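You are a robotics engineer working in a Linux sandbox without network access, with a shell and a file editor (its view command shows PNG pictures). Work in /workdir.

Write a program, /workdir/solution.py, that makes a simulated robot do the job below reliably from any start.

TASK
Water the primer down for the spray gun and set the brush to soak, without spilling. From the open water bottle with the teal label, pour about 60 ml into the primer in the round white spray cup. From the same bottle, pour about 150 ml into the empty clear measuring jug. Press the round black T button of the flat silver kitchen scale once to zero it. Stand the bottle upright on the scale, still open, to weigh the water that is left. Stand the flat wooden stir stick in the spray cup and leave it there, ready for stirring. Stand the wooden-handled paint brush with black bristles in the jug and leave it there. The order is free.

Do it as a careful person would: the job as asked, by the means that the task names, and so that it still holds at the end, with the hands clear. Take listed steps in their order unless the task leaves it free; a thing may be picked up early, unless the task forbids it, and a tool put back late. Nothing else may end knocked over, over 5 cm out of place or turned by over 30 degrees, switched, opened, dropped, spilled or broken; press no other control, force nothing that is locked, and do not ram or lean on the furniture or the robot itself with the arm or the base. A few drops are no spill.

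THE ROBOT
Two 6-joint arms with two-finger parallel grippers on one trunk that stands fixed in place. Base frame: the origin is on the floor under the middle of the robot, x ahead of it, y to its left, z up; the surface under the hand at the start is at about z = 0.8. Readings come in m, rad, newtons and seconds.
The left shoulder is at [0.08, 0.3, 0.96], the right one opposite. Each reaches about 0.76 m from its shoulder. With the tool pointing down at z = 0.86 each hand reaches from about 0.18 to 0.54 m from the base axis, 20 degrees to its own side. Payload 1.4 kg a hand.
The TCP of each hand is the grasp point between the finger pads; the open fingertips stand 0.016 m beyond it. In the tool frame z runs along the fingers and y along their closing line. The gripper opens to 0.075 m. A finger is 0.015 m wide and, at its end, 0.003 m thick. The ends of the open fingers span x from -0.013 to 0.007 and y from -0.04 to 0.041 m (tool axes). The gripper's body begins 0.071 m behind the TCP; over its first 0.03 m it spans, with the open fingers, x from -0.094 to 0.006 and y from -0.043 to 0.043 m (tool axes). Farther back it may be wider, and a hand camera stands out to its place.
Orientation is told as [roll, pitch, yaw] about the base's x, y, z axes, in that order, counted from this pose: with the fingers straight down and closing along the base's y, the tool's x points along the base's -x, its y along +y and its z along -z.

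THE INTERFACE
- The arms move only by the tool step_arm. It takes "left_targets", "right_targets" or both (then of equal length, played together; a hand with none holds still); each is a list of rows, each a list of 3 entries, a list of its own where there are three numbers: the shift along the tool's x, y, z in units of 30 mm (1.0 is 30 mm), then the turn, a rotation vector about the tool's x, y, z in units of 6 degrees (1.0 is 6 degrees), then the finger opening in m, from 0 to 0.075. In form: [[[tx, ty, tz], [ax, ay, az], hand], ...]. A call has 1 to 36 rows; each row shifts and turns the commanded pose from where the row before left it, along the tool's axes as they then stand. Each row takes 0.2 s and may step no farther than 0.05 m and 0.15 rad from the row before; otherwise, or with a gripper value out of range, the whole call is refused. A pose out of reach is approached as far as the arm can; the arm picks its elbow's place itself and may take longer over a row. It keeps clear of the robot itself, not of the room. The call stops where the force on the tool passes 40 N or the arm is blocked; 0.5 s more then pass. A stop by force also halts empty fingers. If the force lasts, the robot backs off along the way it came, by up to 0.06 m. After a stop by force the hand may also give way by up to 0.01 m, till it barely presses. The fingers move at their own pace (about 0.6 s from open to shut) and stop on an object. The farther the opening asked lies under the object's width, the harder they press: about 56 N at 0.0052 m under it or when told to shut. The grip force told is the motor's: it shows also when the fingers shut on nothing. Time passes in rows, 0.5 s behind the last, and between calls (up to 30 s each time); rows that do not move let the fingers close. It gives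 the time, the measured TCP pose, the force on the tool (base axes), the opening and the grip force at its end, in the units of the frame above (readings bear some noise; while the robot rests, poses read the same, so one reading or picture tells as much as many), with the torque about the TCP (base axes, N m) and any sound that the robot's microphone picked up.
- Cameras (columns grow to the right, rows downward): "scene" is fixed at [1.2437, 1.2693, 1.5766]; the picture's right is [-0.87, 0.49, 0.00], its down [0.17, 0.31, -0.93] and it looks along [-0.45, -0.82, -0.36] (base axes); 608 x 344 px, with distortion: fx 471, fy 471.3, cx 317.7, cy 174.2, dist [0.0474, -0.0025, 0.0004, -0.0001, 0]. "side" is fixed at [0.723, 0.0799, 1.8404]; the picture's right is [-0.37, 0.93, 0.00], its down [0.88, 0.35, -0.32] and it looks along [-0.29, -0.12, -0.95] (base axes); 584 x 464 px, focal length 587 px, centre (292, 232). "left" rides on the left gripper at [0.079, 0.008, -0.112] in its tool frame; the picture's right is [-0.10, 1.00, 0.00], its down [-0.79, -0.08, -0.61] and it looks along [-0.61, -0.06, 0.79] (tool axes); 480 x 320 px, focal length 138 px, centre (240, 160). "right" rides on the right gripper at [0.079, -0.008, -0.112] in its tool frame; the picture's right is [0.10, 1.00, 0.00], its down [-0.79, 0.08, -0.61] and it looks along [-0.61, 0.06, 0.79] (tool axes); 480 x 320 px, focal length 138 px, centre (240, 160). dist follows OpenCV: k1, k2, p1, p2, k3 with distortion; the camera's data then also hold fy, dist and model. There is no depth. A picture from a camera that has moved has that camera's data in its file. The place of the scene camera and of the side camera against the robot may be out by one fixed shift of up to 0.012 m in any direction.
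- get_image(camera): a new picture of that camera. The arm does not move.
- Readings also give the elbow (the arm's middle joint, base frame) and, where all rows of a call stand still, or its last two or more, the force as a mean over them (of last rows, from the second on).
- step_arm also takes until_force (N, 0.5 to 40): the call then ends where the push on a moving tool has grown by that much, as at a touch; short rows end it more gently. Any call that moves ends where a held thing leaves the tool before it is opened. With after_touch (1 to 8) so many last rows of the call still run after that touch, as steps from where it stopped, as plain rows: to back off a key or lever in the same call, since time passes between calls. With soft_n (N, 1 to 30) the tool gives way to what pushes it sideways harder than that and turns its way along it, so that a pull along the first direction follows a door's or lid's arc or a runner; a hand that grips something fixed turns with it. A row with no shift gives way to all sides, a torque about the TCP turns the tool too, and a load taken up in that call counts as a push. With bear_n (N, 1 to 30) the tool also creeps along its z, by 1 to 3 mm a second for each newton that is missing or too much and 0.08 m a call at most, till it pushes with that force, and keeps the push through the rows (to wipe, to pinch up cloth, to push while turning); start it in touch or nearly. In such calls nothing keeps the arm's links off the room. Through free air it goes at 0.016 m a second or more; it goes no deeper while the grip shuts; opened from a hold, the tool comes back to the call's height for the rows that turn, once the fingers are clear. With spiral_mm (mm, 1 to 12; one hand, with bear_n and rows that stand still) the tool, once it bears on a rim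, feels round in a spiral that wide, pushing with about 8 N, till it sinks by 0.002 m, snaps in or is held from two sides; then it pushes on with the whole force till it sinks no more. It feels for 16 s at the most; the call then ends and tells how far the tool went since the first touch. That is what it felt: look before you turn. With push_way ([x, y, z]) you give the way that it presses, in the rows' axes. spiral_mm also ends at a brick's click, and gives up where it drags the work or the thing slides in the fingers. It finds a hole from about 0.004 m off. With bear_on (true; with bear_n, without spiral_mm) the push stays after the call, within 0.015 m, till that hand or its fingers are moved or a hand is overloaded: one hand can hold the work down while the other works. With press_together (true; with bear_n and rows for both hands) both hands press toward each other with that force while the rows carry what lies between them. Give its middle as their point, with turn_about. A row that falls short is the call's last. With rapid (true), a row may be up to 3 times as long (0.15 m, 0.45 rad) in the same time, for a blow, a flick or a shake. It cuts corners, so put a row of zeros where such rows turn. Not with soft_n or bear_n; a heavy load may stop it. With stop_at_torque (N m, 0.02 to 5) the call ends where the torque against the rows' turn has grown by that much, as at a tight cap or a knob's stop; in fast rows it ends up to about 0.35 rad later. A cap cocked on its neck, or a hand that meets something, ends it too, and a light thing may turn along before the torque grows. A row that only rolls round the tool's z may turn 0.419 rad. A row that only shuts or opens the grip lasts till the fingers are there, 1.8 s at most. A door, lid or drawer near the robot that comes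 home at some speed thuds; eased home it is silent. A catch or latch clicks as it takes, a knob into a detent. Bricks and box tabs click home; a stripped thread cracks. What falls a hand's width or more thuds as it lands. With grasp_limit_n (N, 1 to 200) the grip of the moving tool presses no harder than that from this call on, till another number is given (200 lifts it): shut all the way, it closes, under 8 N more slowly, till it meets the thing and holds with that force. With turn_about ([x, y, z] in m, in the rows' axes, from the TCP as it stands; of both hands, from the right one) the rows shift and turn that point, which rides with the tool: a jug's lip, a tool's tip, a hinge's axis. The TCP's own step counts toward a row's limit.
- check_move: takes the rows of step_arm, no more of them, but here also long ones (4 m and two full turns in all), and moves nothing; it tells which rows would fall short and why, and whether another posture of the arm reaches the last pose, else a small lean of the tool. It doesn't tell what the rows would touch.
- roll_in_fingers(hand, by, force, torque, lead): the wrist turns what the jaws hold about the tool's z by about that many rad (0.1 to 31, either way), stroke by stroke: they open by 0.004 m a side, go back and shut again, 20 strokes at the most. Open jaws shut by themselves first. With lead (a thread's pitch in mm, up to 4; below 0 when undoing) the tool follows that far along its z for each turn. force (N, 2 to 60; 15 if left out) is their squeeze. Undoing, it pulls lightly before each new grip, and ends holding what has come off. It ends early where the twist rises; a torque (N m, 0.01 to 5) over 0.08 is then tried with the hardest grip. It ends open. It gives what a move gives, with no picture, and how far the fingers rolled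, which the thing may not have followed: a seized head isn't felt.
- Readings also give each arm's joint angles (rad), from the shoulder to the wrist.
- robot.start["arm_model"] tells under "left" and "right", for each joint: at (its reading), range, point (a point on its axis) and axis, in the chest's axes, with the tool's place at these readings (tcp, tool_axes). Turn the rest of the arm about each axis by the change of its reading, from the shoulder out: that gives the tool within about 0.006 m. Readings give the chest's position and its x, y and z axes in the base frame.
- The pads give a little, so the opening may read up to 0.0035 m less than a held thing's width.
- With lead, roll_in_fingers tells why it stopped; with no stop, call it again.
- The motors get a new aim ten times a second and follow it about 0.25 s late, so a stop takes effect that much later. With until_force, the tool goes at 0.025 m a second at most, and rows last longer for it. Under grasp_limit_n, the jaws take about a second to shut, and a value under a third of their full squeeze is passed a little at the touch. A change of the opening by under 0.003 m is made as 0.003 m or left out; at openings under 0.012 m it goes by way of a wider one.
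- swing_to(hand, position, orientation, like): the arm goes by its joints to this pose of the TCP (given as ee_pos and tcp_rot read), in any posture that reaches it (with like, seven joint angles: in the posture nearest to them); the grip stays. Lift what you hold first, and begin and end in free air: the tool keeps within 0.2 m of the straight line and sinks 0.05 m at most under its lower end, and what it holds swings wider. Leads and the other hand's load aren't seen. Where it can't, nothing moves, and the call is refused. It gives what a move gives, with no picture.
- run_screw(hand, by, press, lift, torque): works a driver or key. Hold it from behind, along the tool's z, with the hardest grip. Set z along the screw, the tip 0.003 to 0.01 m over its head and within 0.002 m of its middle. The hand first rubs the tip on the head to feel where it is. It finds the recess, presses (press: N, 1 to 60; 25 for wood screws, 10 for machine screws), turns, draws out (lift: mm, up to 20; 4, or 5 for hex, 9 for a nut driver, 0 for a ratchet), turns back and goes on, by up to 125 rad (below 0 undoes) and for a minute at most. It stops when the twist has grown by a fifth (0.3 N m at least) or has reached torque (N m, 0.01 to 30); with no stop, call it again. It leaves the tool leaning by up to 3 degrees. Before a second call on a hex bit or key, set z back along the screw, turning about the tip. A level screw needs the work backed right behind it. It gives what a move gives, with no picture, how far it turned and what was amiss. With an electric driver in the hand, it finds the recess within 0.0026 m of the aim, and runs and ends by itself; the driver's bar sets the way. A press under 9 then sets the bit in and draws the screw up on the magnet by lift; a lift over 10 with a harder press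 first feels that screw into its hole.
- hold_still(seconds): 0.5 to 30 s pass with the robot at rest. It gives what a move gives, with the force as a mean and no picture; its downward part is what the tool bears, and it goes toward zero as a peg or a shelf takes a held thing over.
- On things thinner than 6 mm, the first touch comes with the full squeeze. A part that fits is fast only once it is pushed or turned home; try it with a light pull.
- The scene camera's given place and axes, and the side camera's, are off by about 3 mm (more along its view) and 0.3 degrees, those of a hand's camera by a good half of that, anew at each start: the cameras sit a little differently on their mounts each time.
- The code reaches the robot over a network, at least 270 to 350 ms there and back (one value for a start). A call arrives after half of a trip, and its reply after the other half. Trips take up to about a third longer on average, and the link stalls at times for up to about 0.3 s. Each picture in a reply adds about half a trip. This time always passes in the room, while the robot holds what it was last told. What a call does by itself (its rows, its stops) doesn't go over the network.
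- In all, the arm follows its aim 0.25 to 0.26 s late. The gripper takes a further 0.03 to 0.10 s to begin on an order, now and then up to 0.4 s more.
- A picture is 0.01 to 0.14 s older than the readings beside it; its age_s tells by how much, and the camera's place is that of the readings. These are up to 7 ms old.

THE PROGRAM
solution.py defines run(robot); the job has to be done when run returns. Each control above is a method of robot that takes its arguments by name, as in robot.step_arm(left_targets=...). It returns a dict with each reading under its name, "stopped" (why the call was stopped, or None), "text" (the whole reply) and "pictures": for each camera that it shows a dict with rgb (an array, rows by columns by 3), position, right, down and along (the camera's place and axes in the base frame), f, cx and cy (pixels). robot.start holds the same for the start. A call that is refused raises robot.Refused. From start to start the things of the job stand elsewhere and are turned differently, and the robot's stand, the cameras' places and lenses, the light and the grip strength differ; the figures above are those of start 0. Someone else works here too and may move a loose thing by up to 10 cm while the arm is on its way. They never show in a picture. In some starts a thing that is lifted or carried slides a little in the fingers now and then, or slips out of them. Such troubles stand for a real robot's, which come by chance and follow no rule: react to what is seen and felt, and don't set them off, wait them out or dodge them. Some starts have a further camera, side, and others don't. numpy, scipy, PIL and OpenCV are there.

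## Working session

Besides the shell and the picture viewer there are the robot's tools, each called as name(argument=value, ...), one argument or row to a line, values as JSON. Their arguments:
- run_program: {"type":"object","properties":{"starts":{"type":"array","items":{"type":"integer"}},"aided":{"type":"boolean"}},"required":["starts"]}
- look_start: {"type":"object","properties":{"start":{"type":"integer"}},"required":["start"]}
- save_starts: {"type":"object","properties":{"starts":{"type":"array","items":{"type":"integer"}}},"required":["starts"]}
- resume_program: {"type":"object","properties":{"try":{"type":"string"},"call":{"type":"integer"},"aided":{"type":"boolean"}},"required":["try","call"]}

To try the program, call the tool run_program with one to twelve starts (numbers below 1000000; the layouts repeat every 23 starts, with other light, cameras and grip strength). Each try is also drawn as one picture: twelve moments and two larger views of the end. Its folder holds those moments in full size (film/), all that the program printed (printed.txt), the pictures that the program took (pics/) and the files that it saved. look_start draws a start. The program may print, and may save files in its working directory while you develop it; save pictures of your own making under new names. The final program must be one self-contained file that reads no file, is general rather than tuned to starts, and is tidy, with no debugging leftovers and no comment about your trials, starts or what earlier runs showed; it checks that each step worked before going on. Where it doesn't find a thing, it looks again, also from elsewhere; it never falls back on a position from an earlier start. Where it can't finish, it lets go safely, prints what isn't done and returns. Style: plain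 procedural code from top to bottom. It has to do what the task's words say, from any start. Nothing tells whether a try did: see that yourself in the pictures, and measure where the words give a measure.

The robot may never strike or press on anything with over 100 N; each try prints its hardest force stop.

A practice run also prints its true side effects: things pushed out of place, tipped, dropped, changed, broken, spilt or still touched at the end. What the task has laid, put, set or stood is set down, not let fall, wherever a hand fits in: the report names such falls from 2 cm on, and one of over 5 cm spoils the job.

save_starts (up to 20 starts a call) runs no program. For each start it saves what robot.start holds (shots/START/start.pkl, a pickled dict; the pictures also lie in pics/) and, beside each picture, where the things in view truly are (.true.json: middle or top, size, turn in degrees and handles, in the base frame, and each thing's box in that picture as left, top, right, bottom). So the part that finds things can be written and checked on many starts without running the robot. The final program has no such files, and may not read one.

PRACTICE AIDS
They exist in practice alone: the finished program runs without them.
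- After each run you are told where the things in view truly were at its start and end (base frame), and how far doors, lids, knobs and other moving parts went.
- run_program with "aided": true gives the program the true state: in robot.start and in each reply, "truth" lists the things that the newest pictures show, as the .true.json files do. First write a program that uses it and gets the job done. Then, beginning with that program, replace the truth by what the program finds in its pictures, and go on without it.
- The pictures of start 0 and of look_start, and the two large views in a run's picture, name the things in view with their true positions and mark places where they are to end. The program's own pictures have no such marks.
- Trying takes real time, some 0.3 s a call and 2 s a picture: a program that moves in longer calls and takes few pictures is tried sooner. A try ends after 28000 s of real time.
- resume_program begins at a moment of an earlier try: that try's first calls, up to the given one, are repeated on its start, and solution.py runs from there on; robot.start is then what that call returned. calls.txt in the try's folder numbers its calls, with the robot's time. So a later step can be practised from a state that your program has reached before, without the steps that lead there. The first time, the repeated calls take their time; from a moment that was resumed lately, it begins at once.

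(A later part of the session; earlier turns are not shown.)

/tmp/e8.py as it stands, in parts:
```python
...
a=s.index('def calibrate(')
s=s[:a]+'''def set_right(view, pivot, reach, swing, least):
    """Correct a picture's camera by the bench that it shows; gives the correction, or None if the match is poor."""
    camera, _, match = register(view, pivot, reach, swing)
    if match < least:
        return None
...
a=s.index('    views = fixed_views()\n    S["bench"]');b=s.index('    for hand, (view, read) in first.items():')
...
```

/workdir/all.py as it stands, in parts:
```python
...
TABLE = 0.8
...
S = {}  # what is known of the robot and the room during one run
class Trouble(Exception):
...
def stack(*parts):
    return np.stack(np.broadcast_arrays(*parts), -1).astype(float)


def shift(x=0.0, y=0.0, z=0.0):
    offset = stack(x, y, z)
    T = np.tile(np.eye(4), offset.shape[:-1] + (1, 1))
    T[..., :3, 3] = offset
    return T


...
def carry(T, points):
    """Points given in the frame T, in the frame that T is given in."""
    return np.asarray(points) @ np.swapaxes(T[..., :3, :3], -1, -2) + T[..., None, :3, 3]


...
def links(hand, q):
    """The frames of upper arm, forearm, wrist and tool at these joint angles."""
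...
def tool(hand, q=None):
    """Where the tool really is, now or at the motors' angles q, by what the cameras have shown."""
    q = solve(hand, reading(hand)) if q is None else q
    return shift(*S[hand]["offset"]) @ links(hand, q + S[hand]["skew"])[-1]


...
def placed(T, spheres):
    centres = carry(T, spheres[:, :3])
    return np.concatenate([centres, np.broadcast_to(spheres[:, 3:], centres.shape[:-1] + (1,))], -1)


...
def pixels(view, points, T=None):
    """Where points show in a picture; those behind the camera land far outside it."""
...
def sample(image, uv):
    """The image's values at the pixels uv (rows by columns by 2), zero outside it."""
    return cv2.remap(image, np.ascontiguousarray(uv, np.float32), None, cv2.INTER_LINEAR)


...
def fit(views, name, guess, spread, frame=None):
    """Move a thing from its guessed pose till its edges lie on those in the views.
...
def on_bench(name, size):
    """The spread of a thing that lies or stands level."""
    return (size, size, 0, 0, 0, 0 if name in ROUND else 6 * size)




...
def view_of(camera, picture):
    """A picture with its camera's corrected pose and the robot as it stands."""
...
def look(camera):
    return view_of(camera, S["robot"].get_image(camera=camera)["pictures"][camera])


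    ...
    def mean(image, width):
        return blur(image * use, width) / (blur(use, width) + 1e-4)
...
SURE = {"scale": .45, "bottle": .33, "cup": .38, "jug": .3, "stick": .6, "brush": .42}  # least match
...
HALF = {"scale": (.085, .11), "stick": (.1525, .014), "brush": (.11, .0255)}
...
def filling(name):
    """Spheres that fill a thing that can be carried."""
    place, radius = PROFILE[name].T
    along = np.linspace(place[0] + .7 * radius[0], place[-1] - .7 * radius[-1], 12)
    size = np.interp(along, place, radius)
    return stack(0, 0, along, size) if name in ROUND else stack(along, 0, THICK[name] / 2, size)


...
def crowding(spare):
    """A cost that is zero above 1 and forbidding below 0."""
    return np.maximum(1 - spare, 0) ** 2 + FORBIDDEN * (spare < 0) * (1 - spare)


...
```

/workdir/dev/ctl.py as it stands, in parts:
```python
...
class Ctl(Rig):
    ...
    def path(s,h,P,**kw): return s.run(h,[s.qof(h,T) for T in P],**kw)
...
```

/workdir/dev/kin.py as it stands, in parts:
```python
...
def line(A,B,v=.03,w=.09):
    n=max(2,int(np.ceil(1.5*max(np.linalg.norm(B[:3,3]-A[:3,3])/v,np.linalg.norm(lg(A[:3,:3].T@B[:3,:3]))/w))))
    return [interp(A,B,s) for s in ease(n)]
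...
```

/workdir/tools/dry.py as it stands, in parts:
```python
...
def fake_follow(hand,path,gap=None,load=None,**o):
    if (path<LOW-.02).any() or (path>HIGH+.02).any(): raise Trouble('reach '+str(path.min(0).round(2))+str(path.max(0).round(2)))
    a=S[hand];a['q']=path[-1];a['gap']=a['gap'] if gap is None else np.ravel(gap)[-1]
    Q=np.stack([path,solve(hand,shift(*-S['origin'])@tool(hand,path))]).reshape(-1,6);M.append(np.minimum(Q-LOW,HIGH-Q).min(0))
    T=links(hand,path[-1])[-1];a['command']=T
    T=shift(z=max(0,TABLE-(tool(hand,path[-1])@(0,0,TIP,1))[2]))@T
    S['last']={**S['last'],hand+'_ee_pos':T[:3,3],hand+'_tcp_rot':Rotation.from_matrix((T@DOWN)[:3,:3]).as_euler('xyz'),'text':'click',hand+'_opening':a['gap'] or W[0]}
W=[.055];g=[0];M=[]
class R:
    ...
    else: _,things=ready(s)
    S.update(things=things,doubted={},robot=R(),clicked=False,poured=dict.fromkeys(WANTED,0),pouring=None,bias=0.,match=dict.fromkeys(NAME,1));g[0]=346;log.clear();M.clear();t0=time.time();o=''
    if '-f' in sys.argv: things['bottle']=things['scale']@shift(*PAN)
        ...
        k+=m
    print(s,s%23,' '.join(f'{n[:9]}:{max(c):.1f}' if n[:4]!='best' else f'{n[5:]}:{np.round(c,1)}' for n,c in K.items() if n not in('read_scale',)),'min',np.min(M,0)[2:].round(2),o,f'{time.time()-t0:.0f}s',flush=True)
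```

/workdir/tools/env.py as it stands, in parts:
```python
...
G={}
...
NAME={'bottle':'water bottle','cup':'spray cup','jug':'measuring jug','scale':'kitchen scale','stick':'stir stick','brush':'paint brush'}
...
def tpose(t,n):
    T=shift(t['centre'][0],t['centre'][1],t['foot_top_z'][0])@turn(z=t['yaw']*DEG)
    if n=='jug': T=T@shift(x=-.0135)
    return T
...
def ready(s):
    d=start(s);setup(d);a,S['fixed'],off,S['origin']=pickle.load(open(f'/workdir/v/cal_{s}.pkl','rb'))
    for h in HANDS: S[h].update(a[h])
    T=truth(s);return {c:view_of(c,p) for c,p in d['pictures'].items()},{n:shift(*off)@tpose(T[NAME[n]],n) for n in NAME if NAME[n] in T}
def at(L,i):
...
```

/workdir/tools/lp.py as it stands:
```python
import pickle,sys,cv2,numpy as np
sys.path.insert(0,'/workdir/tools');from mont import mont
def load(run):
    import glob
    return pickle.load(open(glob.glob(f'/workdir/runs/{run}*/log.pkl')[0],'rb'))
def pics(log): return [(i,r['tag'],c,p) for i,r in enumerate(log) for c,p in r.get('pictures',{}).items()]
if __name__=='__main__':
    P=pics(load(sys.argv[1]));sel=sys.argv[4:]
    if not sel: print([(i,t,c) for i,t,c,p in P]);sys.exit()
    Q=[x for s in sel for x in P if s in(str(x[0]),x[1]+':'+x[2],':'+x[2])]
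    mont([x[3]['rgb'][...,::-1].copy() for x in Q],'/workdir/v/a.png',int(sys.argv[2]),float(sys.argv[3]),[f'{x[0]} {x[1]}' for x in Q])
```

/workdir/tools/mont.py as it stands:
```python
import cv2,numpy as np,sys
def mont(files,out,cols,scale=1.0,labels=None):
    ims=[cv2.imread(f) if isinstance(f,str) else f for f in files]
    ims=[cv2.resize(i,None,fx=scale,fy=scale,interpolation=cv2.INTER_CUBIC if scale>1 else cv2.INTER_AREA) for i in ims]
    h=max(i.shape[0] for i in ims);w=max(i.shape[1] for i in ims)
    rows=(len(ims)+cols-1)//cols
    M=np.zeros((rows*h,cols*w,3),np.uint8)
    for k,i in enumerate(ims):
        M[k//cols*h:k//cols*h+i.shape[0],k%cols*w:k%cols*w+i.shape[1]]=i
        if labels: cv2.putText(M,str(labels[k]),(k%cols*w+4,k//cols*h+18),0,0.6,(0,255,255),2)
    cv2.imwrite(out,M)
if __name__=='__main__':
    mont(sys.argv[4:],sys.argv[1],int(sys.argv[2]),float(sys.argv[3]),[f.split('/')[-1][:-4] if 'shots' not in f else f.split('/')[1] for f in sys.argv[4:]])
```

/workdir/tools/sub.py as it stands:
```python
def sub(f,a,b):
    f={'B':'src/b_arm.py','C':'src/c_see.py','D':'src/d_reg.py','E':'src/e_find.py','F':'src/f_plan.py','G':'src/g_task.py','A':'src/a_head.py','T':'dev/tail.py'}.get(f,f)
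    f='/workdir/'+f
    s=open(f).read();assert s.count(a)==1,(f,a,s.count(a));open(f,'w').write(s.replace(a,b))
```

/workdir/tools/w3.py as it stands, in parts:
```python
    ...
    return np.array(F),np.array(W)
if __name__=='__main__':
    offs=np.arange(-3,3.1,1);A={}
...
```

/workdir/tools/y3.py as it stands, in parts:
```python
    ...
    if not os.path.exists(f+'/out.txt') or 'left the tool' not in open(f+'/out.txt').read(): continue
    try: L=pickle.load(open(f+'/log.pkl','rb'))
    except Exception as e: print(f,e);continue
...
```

```bash
cd /workdir && for s in 5200 5210; do echo == $s; grep -m1 -B36 "cannot reach" runs/049_start$s/out.txt | cut -c1-150; done
```

```text
== 5200
     r #291 n=1 at [ 0.43  -0.267  0.811] err [ 2 -2  6] [-0.5 -0.1  0.3] op 0.0302 33.2 F [1.5, -1.2, 5.8]
     r #292 n=3 at [ 0.43  -0.267  0.811] err [ 2 -2  6] [-0.5 -0.1  0.3] op 0.0302 32.8 F [2.2, -0.9, 7.2]
   plan [0. 0.] cost 0.00
     r #293 n=3 at [ 0.43  -0.268  0.814] err [ 1 -2  4] [-0.5 -0.1  0.2] op 0.0302 32.8 F [-5.6, 0.1, -0.1]
     r #294 n=10 at [ 0.431 -0.268  0.866] err [ 1 -2 -1] [-0.5  0.1  0.2] op 0.0302 32.8 F [0.8, -1.8, -2.4]
   fit brush right295 q=0.73 w=58 moved [3 0 6] [ 0.1 -2.2 -0.6] | vs truth [9 9 8] tilt 2.4/0
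   fit brush right295 q=0.70 w=56 moved [-7  6  8] [-0.  -4.6  0. ] | vs truth [ 9  8 10] tilt 4.8/0
   fit brush right295 q=0.73 w=58 moved [ 0  0 -1] [ 0.7  1.5 -0.3] | vs truth [9 9 9] tilt 3.4/0
   fit brush right295 q=0.71 w=56 moved [12 -8  6] [-0.  -3.1  0. ] | vs truth [9 9 9] tilt 3.3/0
   fit brush right295 q=0.74 w=59 moved [0 0 0] [ 0.6  0.5 -0.4] | vs truth [9 9 9] tilt 2.9/0
   fit brush right295 q=0.23 w=76 moved [ 0 -1 -5] [0. 6. 0.] | vs truth [ 35 -13  -3] tilt 5.8/0
   fit brush right295 q=0.25 w=75 moved [0 0 0] [-0.1 -0.  -0.3] | vs truth [ 35 -13  -3] tilt 5.8/0
   fit brush right295 q=0.26 w=39 moved [  1  -1 -14] [ 0.   6.5 -0. ] | vs truth [-21  30 -11] tilt 6.3/0
   fit brush right295 q=0.26 w=39 moved [ 1  0 -2] [ 0.1  0.7 -0.3] | vs truth [-20  30 -13] tilt 7.0/0
 plan [0.361 0.279] cost 0.33
 plan bent cost 0.97
   r #297 n=45 at [ 0.607 -0.125  1.168] err [-2  1 -8] [-0.7  1.5  0.3] op 0.0302 32.7 F [-4.9, -1.4, -4.5]
 survey sca 0.56/126[10  3] bot 0.51/214[6 7] cup 0.61/130[7 6] jug 0.40/150 
 fit brush right300 q=0.66 w=61 moved [8 2 1] [1.7 4.7 0.9] | vs truth [0 3 7] tilt 77.1/85
 fit brush right300 q=0.72 w=61 moved [  8   3 -13] [-0.1  9.2 -0. ] | vs truth [4 5 5] tilt 81.6/85
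 fit brush right300 q=0.76 w=60 moved [1 0 0] [1.1 0.5 0.2] | vs truth [5 5 4] tilt 82.0/85
 fit brush right300 q=0.45 w=57 moved [5 1 8] [-0.   0.8 -0. ] | vs truth [-6  1  2] tilt 73.2/85
 fit brush right300 q=0.66 w=61 moved [6 2 5] [1.7 3.9 0.9] | vs truth [0 3 7] tilt 77.1/85
 fit brush right300 q=0.24 w=73 moved [9 2 1] [-0.1 10.8 -0. ] | vs truth [11  7 42] tilt 83.2/85
 fit brush right300 q=0.26 w=75 moved [0 0 0] [0.6 0.3 0.6] | vs truth [11  7 42] tilt 83.5/85
 fit brush right300 q=0.26 w=37 moved [-5 -1  6] [ 0.  -3.1  0. ] | vs truth [-22  -5 -22] tilt 69.2/85
 fit brush right300 q=0.30 w=37 moved [-1  0  0] [-0.1 -0.4 -0.1] | vs truth [-23  -5 -22] tilt 68.9/85
 fit brush side298+scene299 q=0.57 w=108 moved [  5  14 -11] [-1.5  3.3 -0.4] | vs truth [10 19 -7] tilt 85.3/85
 fit brush side298+scene299 q=0.56 w=106 moved [  4   8 -23] [-0.   4.  -0.1] | vs truth [10 15 -7] tilt 86.0/85
 fit brush side298+scene299 q=0.58 w=107 moved [0 4 0] [-1.3 -0.7  0.3] | vs truth [10 19 -6] tilt 85.3/85
 fit brush side298+scene299 q=0.56 w=105 moved [7 9 1] [-0.   4.7 -0.1] | vs truth [10 13 -7] tilt 86.7/85
 fit brush side298+scene299 q=0.58 w=108 moved [0 5 0] [-1.4 -1.4 -0. ] | vs truth [10 19 -6] tilt 85.3/85
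 fit brush side298+scene299 q=0.22 w=94 moved [-3 -4 -6] [ 0. -1.  0.] | vs truth [ 6  4 34] tilt 81.0/85
 fit brush side298+scene299 q=0.22 w=94 moved [ 0  0 -1] [ 0.3 -0.1 -0.1] | vs truth [ 5  3 33] tilt 80.9/85
 fit brush side298+scene299 q=0.56 w=105 moved [10 10 24] [-0.   4.6 -0.1] | vs truth [10 13 -7] tilt 86.6/85
 fit brush side298+scene299 q=0.58 w=108 moved [0 6 1] [-1.4 -1.3 -0.1] | vs truth [10 19 -7] tilt 85.3/85
 TROUBLE the arm cannot reach there
== 5210
   fit brush right264 q=0.23 w=74 moved [-3  3 -8] [0.  9.6 0. ] | vs truth [ 24 -17  -6] tilt 9.6/0
   fit brush right264 q=0.24 w=74 moved [ 0  1 -1] [ 0.5  1.1 -0.7] | vs truth [ 24 -17  -7] tilt 10.7/0
   fit brush right264 q=0.23 w=36 moved [  3  -2 -20] [0.  8.8 0. ] | vs truth [-33  15 -18] tilt 8.8/0
   fit brush right264 q=0.30 w=37 moved [-1  1 -3] [ 0.3  0.9 -0.4] | vs truth [-33  16 -21] tilt 9.7/0
 plan [0.197 0.277] cost 1.28
 plan bent cost 0.83
   r #266 n=47 at [ 0.621 -0.104  1.174] err [-1  1 -5] [-0.3  1.   0.2] op 0.0302 30.8 F [-4.8, -1.6, -3.7]
 survey sca 0.58/126[ 1 -4] bot 0.52/219[-4 -2] cup 0.64/138[-3 -3] jug 0.37/157 
 fit brush right269 q=0.58 w=57 moved [ 3  0 -1] [0.9 2.7 0.1] | vs truth [-9  1  4] tilt 75.7/84
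 fit brush right269 q=0.49 w=59 moved [  5   1 -15] [-0.1  5.6 -0.1] | vs truth [-4  3  1] tilt 78.7/84
 fit brush right269 q=0.61 w=58 moved [-1 -2  1] [ 0.9 -0.1  0.3] | vs truth [-6  1  2] tilt 78.5/84
 fit brush right269 q=0.58 w=57 moved [8 1 9] [-0.1  3.6 -0. ] | vs truth [-7  1  3] tilt 76.7/84
 fit brush right269 q=0.61 w=56 moved [0 0 0] [ 0.8  0.9 -0.1] | vs truth [-8  1  3] tilt 77.5/84
 fit brush right269 q=0.23 w=76 moved [0 1 3] [-0.   0.5 -0. ] | vs truth [-2  5 43] tilt 73.6/84
 fit brush right269 q=0.24 w=73 moved [ 1  1 -1] [ 0.5  1.4 -1.1] | vs truth [-1  5 42] tilt 75.0/84
 fit brush right269 q=0.26 w=35 moved [19  3 -4] [-0.2  9.2 -0.1] | vs truth [ -3   1 -33] tilt 82.2/84
 fit brush right269 q=0.28 w=37 moved [4 0 3] [0.4 1.  0. ] | vs truth [  1   2 -30] tilt 83.2/84
 fit brush side267+scene268 q=0.51 w=113 moved [11 16 -9] [-1.1  7.4 -1. ] | vs truth [ 2 17 -5] tilt 83.2/84
 fit brush side267+scene268 q=0.48 w=109 moved [  8   8 -19] [-0.2 11.9 -0.3] | vs truth [ 2 10 -4] tilt 87.6/84
 fit brush side267+scene268 q=0.51 w=112 moved [ 1  6 -1] [-1.3 -3.5 -0.7] | vs truth [ 2 16 -4] tilt 84.1/84
 fit brush side267+scene268 q=0.49 w=113 moved [14 15  3] [-0.1  7.9 -0.2] | vs truth [ 3 15 -4] tilt 83.6/84
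 fit brush side267+scene268 q=0.52 w=113 moved [1 4 0] [-0.9 -0.9 -0.2] | vs truth [ 3 19 -4] tilt 82.7/84
 fit brush side267+scene268 q=0.13 w=97 moved [ 1  3 15] [ 0.1 -6.5  0.2] | vs truth [ 1  7 54] tilt 69.2/84
 fit brush side267+scene268 q=0.17 w=90 moved [-4 -9  0] [-0.2 -0.1  0.9] | vs truth [-3 -2 54] tilt 69.1/84
 fit brush side267+scene268 q=0.50 w=111 moved [20 16 26] [-0.1  7.6 -0.2] | vs truth [ 3 15 -5] tilt 83.3/84
 fit brush side267+scene268 q=0.52 w=112 moved [1 5 0] [-0.9 -0.7 -0.2] | vs truth [ 3 20 -5] tilt 82.6/84
   r #270 n=8 at [ 0.622 -0.116  1.161] err [-2 -1 -7] [-0.1  1.   0.1] op 0.0302 31.7 F [-6.6, -2.1, -5.4]
 fit brush side271+scene272 q=0.54 w=96 moved [-1 -2  0] [-2.1  1.3  0.4] | vs truth [ 1 12 -6] tilt 74.4/74
 fit brush side271+scene272 q=0.48 w=98 moved [ -4   0 -11] [-0.   1.1 -0. ] | vs truth [ 2 15 -5] tilt 74.2/74
 fit brush side271+scene272 q=0.54 w=95 moved [-1 -3 -1] [-2.1  0.4  0.5] | vs truth [ 1 12 -6] tilt 74.6/74
 fit brush side271+scene272 q=0.46 w=101 moved [ 7  3 13] [-0.1  3.9 -0.1] | vs truth [ 6 16 -5] tilt 77.0/74
 fit brush side271+scene272 q=0.54 w=95 moved [-5 -4 -1] [-2.1 -2.3  0.6] | vs truth [ 1 11 -6] tilt 74.8/74
 fit brush side271+scene272 q=0.47 w=95 moved [-12  -4 -34] [ 0.  -0.5  0. ] | vs truth [ 0 13 -5] tilt 72.6/74
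 fit brush side271+scene272 q=0.54 w=96 moved [ 1 -1  0] [-2.2  1.9  0.4] | vs truth [ 1 12 -6] tilt 74.5/74
 fit brush side271+scene272 q=0.50 w=92 moved [ 9  1 33] [-0.1  1.6 -0. ] | vs truth [ 1 11 -7] tilt 74.7/74
 fit brush side271+scene272 q=0.55 w=95 moved [ 0 -1  1] [-2.3  0.2  0.4] | vs truth [ 1 10 -6] tilt 75.0/74
 TROUBLE the arm cannot reach there
```

```bash
cd /workdir && cat > tools/y4.py <<'E'
from env import *
ims=[]
for s in (18,10,13,6,8,21):
    V,T=ready(s);v=V['side'];B=stack(*np.meshgrid(np.arange(.1,.7,.002),np.arange(-.5,.5,.002)),TABLE)
    im=sample(v['rgb'],pixels(v,B))[...,::-1].copy()
    x=T['scale'][0,3]-.18;cv2.line(im,(int((x-.1)/.002),0),(int((x-.1)/.002),60),(0,0,255),1);cv2.line(im,(int((x-.1)/.002),440),(int((x-.1)/.002),500),(0,0,255),1)
    ims.append(im[:,:250])
cv2.imwrite('v/a.png',np.hstack(ims))
E
python tools/y4.py
```

```text
(no output)
```

View /workdir/v/a.png

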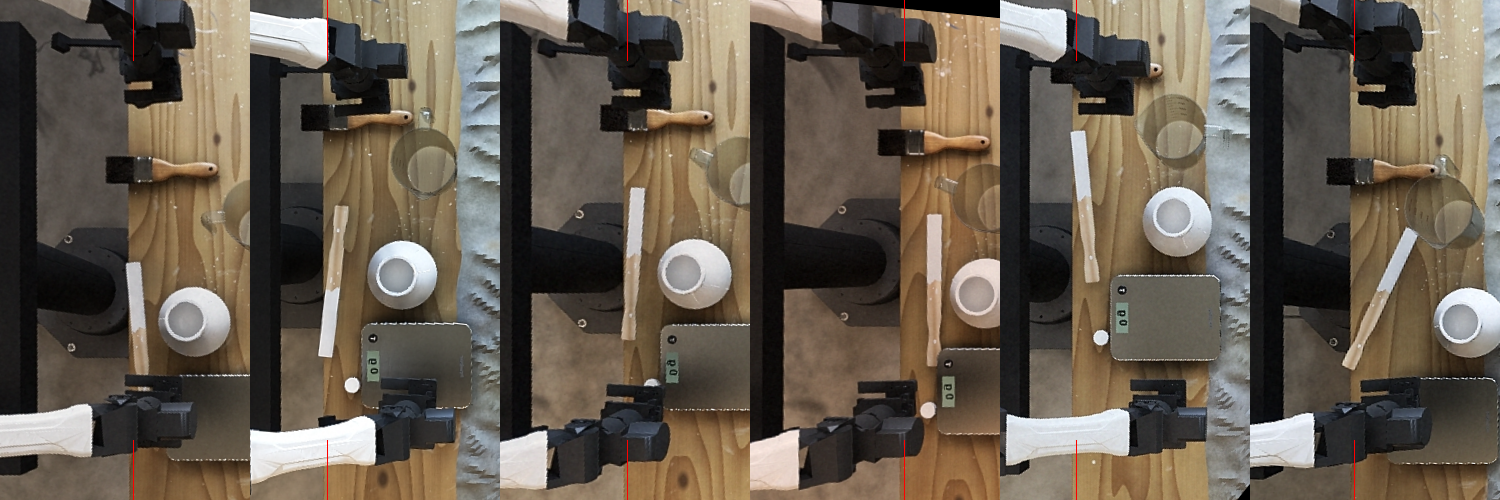

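```bash
cd /workdir && cp -r src /tmp/src_v5 && python - <<'E'
s=open('tools/dry.py').read()
s=s.replace("    T=links(hand,path[-1])[-1];a['command']=T\n","""    if a['holds']:
        n=a['holds'];P=tool(hand,path)@a['grip'];e=S['things']['scale'][0,3]-.19;c=carry(P,[(0,0,.08)] if n=='bottle' else [(0,0,0),(HALF[n][0],0,0),(-HALF[n][0],0,0)])
        O.setdefault(n,[]).extend(np.c_[c[:,0,0]-e,c[:,:,0].min(1)-e,c[:,0,2]-TABLE])
    T=links(hand,path[-1])[-1];a['command']=T
""")
s=s.replace("W=[.055];g=[0];M=[]","W=[.055];g=[0];M=[];O={}")
s=s.replace("log.clear();M.clear();","log.clear();M.clear();O.clear();")
s=s.replace("    print(s,s%23,","""    if '-o' in sys.argv:
        print(s,*[f"{n}: lay {1e3*A[0,0]:.0f} {1e3*A[0,1]:.0f} | centre min {1e3*A[:,0].min():.0f} mean {1e3*np.minimum(A[:,0],.06)[A[:,2]>.04].mean():.0f} end min {1e3*A[:,1].min():.0f} n {len(A)} ||" for n in('stick','brush') if n in O for A in [np.array(O[n])]],'travel',np.round([c for n,v,c in log if n=='travel'],1),o if 'TROUBLE' in o else '',f'{time.time()-t0:.0f}s',flush=True);continue
    print(s,s%23,""")
open('tools/dry.py','w').write(s)
E
(python tools/dry.py -f -o $(seq 0 11) > v/o1.txt &  python tools/dry.py -f -o $(seq 12 22) > v/o2.txt; wait); cat v/o1.txt v/o2.txt
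```

```text
0 stick: lay 69 69 | centre min 47 mean 59 end min 22 n 155 || brush: lay 69 -41 | centre min 40 mean 59 end min -41 n 169 || travel [0.2 0.9 0.6 0.6 0.5 0.8 1.6 0.1 0.7 0.4]  12s
1 stick: lay 38 33 | centre min 37 mean 58 end min 32 n 101 || brush: lay 68 -42 | centre min 50 mean 60 end min -46 n 159 || travel [0.2 0.6 0.6 1.8 0.  1.1 0.5]  7s
2 stick: lay 30 22 | centre min 30 mean 57 end min 22 n 100 || brush: lay 68 -42 | centre min 51 mean 60 end min -56 n 154 || travel [1.  0.8 0.4 0.6 1.6 0.  0.5 1.  0.5]  9s
3 stick: lay 68 68 | centre min 49 mean 59 end min 48 n 120 || brush: lay 69 -41 | centre min 52 mean 60 end min -53 n 155 || travel [0.7 0.2 0.7 0.6 1.7 0.  1.1 0.5]  9s
4 stick: lay 95 73 | centre min -10 mean 53 end min -18 n 110 || brush: lay 69 -41 | centre min 61 mean 60 end min -42 n 148 || travel [0.8 0.6 0.6 0.8 1.7 0.  0.6 0.6 0.5]  9s
5 stick: lay 33 22 | centre min -15 mean 47 end min -73 n 112 || brush: lay 68 -42 | centre min 49 mean 59 end min -46 n 151 || travel [0.7 0.8 0.5 0.9 1.4 0.  0.6 0.9 0.6]  9s
6 stick: lay 69 69 | centre min 18 mean 55 end min -76 n 112 || brush: lay 69 -41 | centre min 43 mean 59 end min -45 n 181 || travel [0.8 0.8 0.8 0.9 0.1 1.3 0.5]  8s
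7 stick: lay 77 74 | centre min 75 mean 60 end min 73 n 100 || brush: lay 69 -41 | centre min 67 mean 60 end min -42 n 142 || travel [1.  0.7 0.8 0.6 2.1 0.1 0.5 0.7 0.6]  9s
8 stick: lay 26 10 | centre min 22 mean 56 end min 7 n 103 || brush: lay 69 -41 | centre min 67 mean 60 end min -43 n 156 || travel [0.3 0.5 0.7 2.3 0.1 0.6 1.  0.6]  8s
9 stick: lay 68 68 | centre min 55 mean 60 end min 36 n 112 || brush: lay 68 -42 | centre min 55 mean 60 end min -53 n 149 || travel [0.4 0.3 0.4 0.4 0.8 0.1 0.7 0.5 0.5]  8s
10 stick: lay 22 6 | centre min 21 mean 56 end min 5 n 96 || brush: lay 69 -41 | centre min 66 mean 60 end min -44 n 142 || travel [0.7 0.2 0.4 0.5 1.7 0.  0.6 0.7 0.6]  8s
11 stick: lay 35 22 | centre min 29 mean 56 end min -66 n 112 || brush: lay 68 -42 | centre min 42 mean 59 end min -46 n 153 || travel [0.7 0.7 0.6 0.6 0.  0.6 0.4]  7s
12 stick: lay 68 68 | centre min 14 mean 54 end min -66 n 110 || brush: lay 69 -41 | centre min 63 mean 60 end min -41 n 144 || travel [0.8 0.8 0.3 0.6 0.9 0.1 0.5 0.4]  9s
13 stick: lay 20 10 | centre min 12 mean 50 end min -16 n 105 || brush: lay 69 -41 | centre min 55 mean 60 end min -41 n 160 || travel [0.8 0.8 0.8 0.6 1.9 0.1 0.8 0.4]  8s
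14 stick: lay 69 69 | centre min -111 mean 29 end min -255 n 120 || brush: lay 68 -42 | centre min 36 mean 57 end min -69 n 156 || travel [1.  0.8 0.8 0.8 0.  1.  0.6]  10s
15 stick: lay 68 68 | centre min 8 mean 55 end min -103 n 113 || brush: lay 69 -41 | centre min 52 mean 60 end min -48 n 153 || travel [0.8 1.  0.2 0.7 1.  0.1 0.7 0.4]  8s
16 stick: lay 68 68 | centre min 55 mean 60 end min 55 n 106 || brush: lay 68 -42 | centre min -0 mean 54 end min -96 n 169 || travel [1.  0.3 0.2 0.5 0.8 0.5 0.6 0.8 0.5]  9s
17 stick: lay 69 69 | centre min 49 mean 59 end min 49 n 106 || brush: lay 69 -41 | centre min 49 mean 60 end min -61 n 144 || travel [0.7 0.2 0.6 0.7 2.3 0.1 0.6 1.  0.6]  9s
18 stick: lay 22 9 | centre min 4 mean 48 end min -93 n 105 || brush: lay 69 -41 | centre min 35 mean 58 end min -51 n 153 || travel [0.6 0.7 0.7 1.3 0.1 0.5 0.5]  8s
19 stick: lay 43 17 | centre min -57 mean 46 end min -88 n 102 || brush: lay 68 -42 | centre min 49 mean 59 end min -46 n 157 || travel [0.8 0.4 0.1 0.5 1.8 0.  0.4 0.6 0.5]  9s
20 stick: lay 30 27 | centre min -5 mean 51 end min -17 n 104 || brush: lay 68 -42 | centre min 31 mean 56 end min -60 n 169 || travel [0.2 0.3 0.6 1.9 0.2 0.  0.9 0.4]  8s
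21 stick: lay 61 -4 | centre min 18 mean 58 end min -25 n 163 || brush: lay 68 -42 | centre min 53 mean 60 end min -46 n 147 || travel [0.9 0.3 0.  0.8 1.1 0.  0.5 0.9 0.5]  12s
22 stick: lay 69 34 | centre min -113 mean 29 end min -257 n 117 || brush: lay 69 -41 | centre min 31 mean 55 end min -43 n 169 || travel [0.6 0.9 0.6 0.6 0.1 1.1 0.5]  8s
```

```bash
cd /workdir && python - <<'E'
import sys
sys.path.insert(0,'tools')
from sub import sub
sub('F',"""            total += crowding((np.maximum(tilt[:, 0], tilt[:, -1]) - tilt.max(1)) / .1 + 1)
""","""            total += crowding((np.maximum(tilt[:, 0], tilt[:, -1]) - tilt.max(1)) / .1 + 1)
        elif arm["holds"]:
            total += overhang(arm["holds"], T[:, 1:-1] @ arm["grip"]).sum(1)
""")
sub('F',"""def travel(hand, goal, gap=None):""",'''def overhang(name, T):
    """The cost of carrying a flat thing towards the bench's front edge, which may be right where it lay."""
    x, lay = (placed(pose, filling(name))[..., 0] for pose in (T, S["things"][name]))
    middle, end = lay.mean() + .03 - x.mean(-1), lay.min() - x.min(-1)
    return 800 * np.maximum(middle, 0) ** 2 + 300 * np.maximum(end, 0) ** 2


def travel(hand, goal, gap=None):''')
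E
(python tools/dry.py -f -o $(seq 0 11) > v/o1.txt &  python tools/dry.py -f -o $(seq 12 22) > v/o2.txt; wait); cat v/o1.txt v/o2.txt
```

```text
0 stick: lay 69 69 | centre min 47 mean 59 end min 22 n 172 || brush: lay 69 -41 | centre min 52 mean 59 end min -41 n 190 || travel [0.2 0.9 0.6 0.6 0.6 0.5 0.7 1.6 1.2 0.8 0.4]  13s
1 stick: lay 38 33 | centre min 37 mean 58 end min 32 n 109 || brush: lay 68 -42 | centre min 50 mean 60 end min -46 n 195 || travel [0.2 0.6 0.8 1.8 1.5 0.9 0.5]  8s
2 stick: lay 30 22 | centre min 30 mean 57 end min 22 n 98 || brush: lay 68 -42 | centre min 58 mean 60 end min -52 n 173 || travel [1.  0.8 0.4 1.  1.6 1.1 0.5 0.9 0.5]  8s
3 stick: lay 68 68 | centre min 49 mean 59 end min 49 n 106 || brush: lay 69 -41 | centre min 55 mean 60 end min -42 n 194 || travel [0.7 0.2 0.7 0.6 1.7 1.3 1.1 0.5]  8s
4 stick: lay 95 73 | centre min 83 mean 60 end min 61 n 115 || brush: lay 69 -41 | centre min 61 mean 60 end min -42 n 180 || travel [0.8 0.6 0.6 1.3 1.7 0.9 0.6 0.8 0.5]  8s
5 stick: lay 33 22 | centre min 33 mean 58 end min 22 n 111 || brush: lay 68 -42 | centre min 49 mean 60 end min -46 n 197 || travel [0.7 0.8 0.5 0.6 1.4 1.5 0.6 0.9 0.6]  9s
6 stick: lay 69 69 | centre min 51 mean 59 end min 51 n 115 || brush: lay 69 -41 | centre min 43 mean 59 end min -43 n 186 || travel [0.8 0.8 0.8 0.9 1.3 1.  0.5]  8s
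7 stick: lay 77 74 | centre min 75 mean 60 end min 73 n 113 || brush: lay 69 -41 | centre min 67 mean 60 end min -42 n 162 || travel [1.  0.7 0.8 0.9 2.1 0.9 0.5 0.7 0.6]  9s
8 stick: lay 26 10 | centre min 22 mean 57 end min 7 n 102 || brush: lay 69 -41 | centre min 68 mean 60 end min -41 n 177 || travel [0.3 0.5 0.5 2.3 0.7 0.6 1.  0.6]  8s
9 stick: lay 68 68 | centre min 55 mean 60 end min 55 n 128 || brush: lay 68 -42 | centre min 55 mean 60 end min -46 n 184 || travel [0.4 0.3 0.4 1.1 0.8 1.2 0.7 1.  0.5]  9s
10 stick: lay 22 6 | centre min 21 mean 56 end min 5 n 106 || brush: lay 69 -41 | centre min 66 mean 60 end min -44 n 163 || travel [0.7 0.2 0.4 0.7 1.7 0.8 0.6 0.7 0.6]  8s
11 stick: lay 35 22 | centre min 31 mean 58 end min 18 n 110 || brush: lay 68 -42 | centre min 53 mean 60 end min -46 n 182 || travel [0.7 0.7 0.9 0.6 1.  1.1 0.4]  8s
12 stick: lay 68 68 | centre min 55 mean 60 end min 55 n 109 || brush: lay 69 -41 | centre min 63 mean 60 end min -41 n 181 || travel [0.8 0.8 0.3 0.6 0.9 0.9 0.8 0.4]  9s
13 stick: lay 20 10 | centre min 18 mean 55 end min 7 n 106 || brush: lay 69 -41 | centre min 55 mean 60 end min -41 n 187 || travel [0.8 0.8 0.8 0.6 1.9 1.  1.  0.4]  8s
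14 stick: lay 69 69 | centre min 58 mean 60 end min 58 n 135 || brush: lay 68 -42 | centre min 48 mean 59 end min -46 n 187 || travel [1.  0.8 1.7 0.8 1.4 0.9 0.6]  9s
15 stick: lay 68 68 | centre min 55 mean 60 end min 55 n 126 || brush: lay 69 -41 | centre min 63 mean 60 end min -41 n 182 || travel [0.8 1.  0.2 1.  1.  0.8 1.  0.4]  8s
16 stick: lay 68 68 | centre min 55 mean 60 end min 55 n 108 || brush: lay 68 -42 | centre min 41 mean 59 end min -69 n 176 || travel [1.  0.3 0.2 0.6 0.8 1.1 0.6 0.9 0.5]  9s
17 stick: lay 69 69 | centre min 49 mean 59 end min 49 n 109 || brush: lay 69 -41 | centre min 69 mean 60 end min -41 n 173 || travel [0.7 0.2 0.6 0.6 2.3 0.8 0.6 0.8 0.6]  8s
18 stick: lay 22 9 | centre min 16 mean 56 end min 3 n 115 || brush: lay 69 -41 | centre min 55 mean 60 end min -41 n 183 || travel [0.6 0.7 0.9 1.3 1.2 0.7 0.5]  8s
19 stick: lay 43 17 | centre min 38 mean 59 end min 12 n 117 || brush: lay 68 -42 | centre min 49 mean 60 end min -46 n 193 || travel [0.8 0.4 0.1 0.8 1.8 1.5 0.4 0.8 0.5]  9s
20 stick: lay 30 27 | centre min 29 mean 58 end min 27 n 124 || brush: lay 68 -42 | centre min 45 mean 59 end min -60 n 179 || travel [0.2 0.3 1.4 1.9 1.  0.  1.  0.4]  8s
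21 stick: lay 61 -4 | centre min 39 mean 59 end min -25 n 188 || brush: lay 68 -42 | centre min 53 mean 60 end min -46 n 170 || travel [0.9 0.3 1.1 1.  1.1 1.3 0.5 0.9 0.5]  11s
22 stick: lay 69 34 | centre min 67 mean 60 end min 33 n 125 || brush: lay 69 -41 | centre min 41 mean 59 end min -43 n 205 || travel [0.6 0.9 1.6 0.6 2.  0.9 0.5]  7s
```

```bash
cd /workdir && cat > tools/z1.py <<'E'
# replay the no-side opening from logs
from env import *
def replay(f,verbose=False):
    L=pickle.load(open(f+'/log.pkl','rb'));pos=[0];used=[]
    def look_(c):
        j=next(j for j in range(pos[0]+1,len(L)) if L[j]['tag']=='get_image' and c in L[j]['pictures']);pos[0]=j
        S['last']=L[j]['read'];v=view_of(c,L[j]['pictures'][c]);v['cam']=f'{c}{j}';used.append(v);return v
    no=lambda *a,**k:None
    G.update(look=look_,travel=no,park=no,glide=no)
    class R: start={**L[0],'pictures':{k:v for k,v in L[0]['pictures'].items() if k!='side'}}
    G['begin'](R());T={n:tpose(L[0]['tr'][NAME[n]],n) for n in NAME}
    return L,T,used
def report(f,T):
    E={n:(S['things'][n]-T[n])[:2,3]*1e3 for n in S['things']};W=np.median([E[n] for n in E if n!='jug'],0)
    print(f[-13:],'W',W.round(),' '.join(f"{n[:3]} {S['match'].get(n,0):.2f}"+(str((E[n]-W).round().astype(int)) if n in E else ' ---') for n in SURE),flush=True)
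FILES=sorted(glob.glob('/workdir/runs/04[78]_*')+glob.glob('/workdir/runs/05[1-9]ns_*'))
if __name__=='__main__':
  for f in FILES[int(sys.argv[1])::2]:
    t=time.time();L,T,V=replay(f);report(f,T)
    pickle.dump((dict(S,robot=None),T,V,L[0]['pictures']['side']),open(f'/workdir/v/ns_{f[-13:]}.pkl','wb'))
E
(python tools/z1.py 0 > v/o1.txt &  python tools/z1.py 1 > v/o2.txt; wait); cat v/o1.txt v/o2.txt
```

```text
047_start4618 W [-5.  9.] sca 0.74[0 3] bot 0.57[ 2 10] cup 0.63[2 0] jug 0.30[5 0] sti 0.72[-1 -1] bru 0.47[0 0]
047_start4632 W [7. 1.] sca 0.54[6 6] bot 0.53[-1  0] cup 0.46[ 0 -3] jug 0.31[-2 -1] sti 0.84[ 1 -2] bru 0.45[-7  0]
048_start4645 W [-1.  8.] sca 0.81[0 3] bot 0.57[ 1 -1] cup 0.42[ 0 -3] jug 0.26[-2 -3] sti 0.86[-1  0] bru 0.51[-3  9]
048_start4803 W [4. 4.] sca 0.59[0 6] bot 0.64[0 0] cup 0.47[ 0 -2] jug 0.27[0 2] sti 0.89[0 0] bru 0.00 ---
048_start4811 W [15.  2.] sca 0.65[3 1] bot 0.63[ 0 -1] cup 0.46[ 0 -4] jug 0.25[-1 -4] sti 0.82[-2  1] bru 0.00 ---
047_start4626 W [12. -2.] sca 0.59[1 1] bot 0.59[-3  0] cup 0.49[-1  0] jug 0.32[-3  2] sti 0.84[ 2 -1] bru 0.46[0 2]
047_start4645 W [ 4. 14.] sca 0.74[0 2] bot 0.43[-2  2] cup 0.34[ 0 -8] jug 0.00 --- sti 0.85[ 1 -2] bru 0.00 ---
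048_start4800 W [-8. 13.] sca 0.51[-10   0] bot 0.36[ 0 16] cup 0.38[0 4] jug 0.00 --- sti 0.61[-3 -6] bru 0.52[ 8 -5]
048_start4806 W [-1.  9.] sca 0.67[1 0] bot 0.37[-3  0] cup 0.00 --- jug 0.00 --- sti 0.61[ 8 -4] bru 0.43[-1  5]
048_start4815 W [ 2. 14.] sca 0.54[-4  0] bot 0.63[3 2] cup 0.38[  87 -524] jug 0.00 --- sti 0.67[-2 -3] bru 0.45[0 5]
```

```bash
cd /workdir && cat > tools/z2.py <<'E'
from env import *
for f in sorted(glob.glob('/workdir/v/ns_*.pkl'))[int(sys.argv[1])::2]:
    s,T,V,_=pickle.load(open(f,'rb'));S.clear();S.update(s)
    W=np.median([(S['things'][n]-T[n])[:3,3] for n in S['things']],0)*(1,1,0);print(f[-17:-4])
    for v in V[-3:]:
        o=f"   {v['cam']:8s}"
        for n in SURE:
            g=shift(*W)@T[n];p,q,w=fit([v],n,g,on_bench(n,.01));o+=f' {n[:3]} {q:.2f}/{w:3.0f} {((p-g)[:2,3]*1e3).round().astype(int)!s:9s}'
        print(o)
E
(python tools/z2.py 0 > v/o1.txt &  python tools/z2.py 1 > v/o2.txt; wait); cat v/o1.txt v/o2.txt
```

```text
047_start4618
   left19   sca 0.59/ 10 [ 0 16]   bot 0.48/ 51 [ 8 12]   cup 0.60/ 51 [1 3]     jug 0.36/ 64 [6 5]     sti 0.90/ 40 [-2  3]   bru 0.64/ 53 [1 1]    
   right23  sca 0.78/ 44 [-2  1]   bot 0.67/ 51 [ 8 12]   cup 0.72/ 61 [ 2 -3]   jug 0.34/ 64 [ 4 -3]   sti 0.97/ 59 [-1 -3]   bru 0.67/ 50 [ 1 -6]  
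   scene26  sca 0.84/ 50 [-1  4]   bot 0.70/111 [-2 11]   cup 0.63/ 58 [1 0]     jug 0.36/102 [1 3]     sti 0.45/ 63 [ 0 -2]   bru 0.42/ 56 [-8  0]  
047_start4632
   left19   sca 0.62/ 25 [ 4 -1]   bot 0.63/ 54 [ 4 -5]   cup 0.48/ 63 [ 0 -2]   jug 0.33/ 86 [-3  3]   sti 1.00/ 62 [1 3]     bru 0.56/ 70 [-3  4]  
   right23  sca 0.90/ 35 [ 4 -8]   bot 0.68/ 54 [ 7 -6]   cup 0.52/ 66 [ 1 -6]   jug 0.30/ 75 [-2 -2]   sti 0.95/ 73 [ 1 -3]   bru 0.72/ 63 [-6 -5]  
   scene26  sca 0.83/ 61 [8 7]     bot 0.76/128 [1 3]     cup 0.58/ 68 [5 6]     jug 0.35/ 72 [1 5]     sti 0.77/ 66 [4 4]     bru 0.37/ 43 [-13  -2]
048_start4645
   left19   sca 0.83/ 30 [0 6]     bot 0.54/ 53 [10 -1]   cup 0.30/ 54 [0 0]     jug 0.32/ 63 [-2  1]   sti 0.86/ 54 [-2  1]   bru 0.54/ 48 [-4 10]  
   right23  sca 0.93/ 43 [ 0 -2]   bot 0.58/ 60 [7 1]     cup 0.51/ 57 [-1 -6]   jug 0.30/ 62 [-3 -7]   sti 0.98/ 40 [-1 -4]   bru 0.50/ 14 [ 2 -1]  
   scene26  sca 0.97/ 56 [2 4]     bot 0.74/ 86 [ 1 -1]   cup 0.65/ 51 [5 4]     jug 0.26/ 58 [1 3]     sti 0.92/ 43 [2 0]     bru 0.54/ 39 [ 0 10]  
048_start4803
   left19   sca 0.84/ 31 [-2  0]   bot 0.63/ 58 [ 2 -2]   cup 0.44/ 58 [-1 -1]   jug 0.39/ 70 [-1  4]   sti 1.00/ 65 [-1  2]   bru 0.56/ 58 [0 2]    
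   right23  sca 0.91/ 52 [-1 -8]   bot 0.66/ 58 [4 0]     cup 0.58/ 61 [-1 -6]   jug 0.23/ 57 [-1 -1]   sti 0.97/ 64 [-1 -6]   bru 0.80/ 20 [ 1 -2]  
   scene26  sca 0.96/ 62 [2 8]     bot 0.71/109 [0 3]     cup 0.53/ 62 [4 7]     jug 0.25/ 67 [2 9]     sti 0.87/ 49 [2 4]     bru 0.22/ 42 [ 0 12]  
048_start4811
   left19   sca 0.70/ 40 [0 3]     bot 0.74/ 61 [ 5 -3]   cup 0.33/ 63 [ 0 -1]   jug 0.46/ 67 [-1  1]   sti 1.00/ 65 [-3  3]   bru 0.53/ 67 [-6  1]  
   right23  sca 0.98/ 55 [ 2 -3]   bot 0.64/ 62 [6 0]     cup 0.57/ 64 [ 0 -4]   jug 0.21/ 58 [-2 -5]   sti 1.02/ 66 [-2 -3]   bru 0.90/ 23 [-5 -1]  
   scene26  sca 0.92/ 60 [4 8]     bot 0.71/124 [1 2]     cup 0.53/ 66 [4 5]     jug 0.16/ 73 [4 6]     sti 0.69/ 61 [3 6]     bru 0.24/ 44 [ 7 16]  
047_start4626
   left19   sca 0.72/ 40 [ 2 -3]   bot 0.62/ 60 [-2 -1]   cup 0.51/ 63 [0 0]     jug 0.42/ 71 [-3  4]   sti 0.98/ 70 [ 1 -1]   bru 0.55/ 64 [0 3]    
   right23  sca 0.90/ 53 [ 2 -9]   bot 0.67/ 65 [ 0 -2]   cup 0.57/ 66 [ 0 -5]   jug 0.36/ 60 [-5 -2]   sti 0.93/ 72 [ 1 -3]   bru 0.75/ 37 [1 1]    
   scene26  sca 0.75/ 59 [3 3]     bot 0.62/123 [-3  1]   cup 0.64/ 66 [3 7]     jug 0.27/ 74 [0 7]     sti 0.76/ 66 [5 4]     bru 0.53/ 44 [ 8 25]  
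047_start4645
   left19   sca 0.73/ 29 [-2  3]   bot 0.56/ 52 [14 -4]   cup 0.27/ 54 [-5 -1]   jug 0.31/ 62 [ 3 -6]   sti 0.84/ 54 [-1 -4]   bru 0.55/ 48 [0 6]    
   right23  sca 0.91/ 43 [-1 -5]   bot 0.55/ 59 [9 2]     cup 0.49/ 57 [ 0 -9]   jug 0.27/ 59 [ -1 -12] sti 0.98/ 41 [ 0 -8]   bru 0.47/ 13 [ 2 -6]  
   scene26  sca 0.94/ 57 [1 3]     bot 0.72/ 88 [-4  0]   cup 0.67/ 52 [2 8]     jug 0.25/ 59 [-1 11]   sti 0.91/ 44 [1 4]     bru 0.54/ 39 [ 0 21]  
048_start4800
   left19   sca 0.67/ 23 [-9  5]   bot 0.71/ 53 [ 0 16]   cup 0.57/ 57 [0 4]     jug 0.45/ 61 [10  6]   sti 1.05/ 59 [-3 -3]   bru 0.57/ 64 [ 8 -5]  
   right23  sca 0.94/ 42 [-10  -3] bot 0.74/ 55 [-3 16]   cup 0.61/ 61 [-1  2]   jug 0.24/ 50 [8 0]     sti 0.97/ 70 [-3 -6]   bru 0.70/ 54 [ 9 -7]  
   scene26  sca 0.63/ 57 [29 -5]   bot 0.62/ 97 [15 -6]   cup 0.71/ 70 [23 -1]   jug 0.44/ 76 [21  4]   sti 0.68/ 74 [28 16]   bru 0.38/ 44 [11 10]  
048_start4806
   left19   sca 0.85/ 33 [0 1]     bot 0.51/ 56 [-1  7]   cup 0.48/ 58 [3 6]     jug 0.28/ 68 [ 2 19]   sti 0.84/ 57 [6 2]     bru 0.51/ 49 [12  8]  
   right23  sca 0.79/ 43 [12  0]   bot 0.51/ 59 [24  6]   cup 0.53/ 57 [11 -6]   jug 0.26/ 58 [ 6 -9]   sti 0.94/ 42 [ 9 -4]   bru 0.55/ 11 [1 4]    
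   scene26  sca 0.98/ 62 [-1  0]   bot 0.58/101 [-3 -1]   cup 0.25/ 56 [8 7]     jug 0.23/ 62 [-2  8]   sti 0.93/ 43 [0 0]     bru 0.44/ 41 [-1  9]  
048_start4815
   left19   sca 0.68/ 50 [-4  0]   bot 0.67/ 56 [6 1]     cup 0.31/ 70 [ 0 -3]   jug 0.45/ 65 [-1  0]   sti 0.97/ 75 [-3  0]   bru 0.56/ 22 [1 6]    
   right23  sca 0.88/ 59 [-3 -4]   bot 0.52/ 65 [4 3]     cup 0.58/ 65 [ -1 -10] jug 0.18/ 42 [-5 -6]   sti 0.90/ 76 [-2 -9]   bru 0.66/ 52 [  1 -10]
   scene26  sca 0.78/ 61 [9 2]     bot 0.70/123 [ 2 -1]   cup 0.69/ 66 [11  7]   jug 0.32/ 74 [6 6]     sti 0.96/ 59 [13  0]   bru 0.45/ 44 [12 12]  
```

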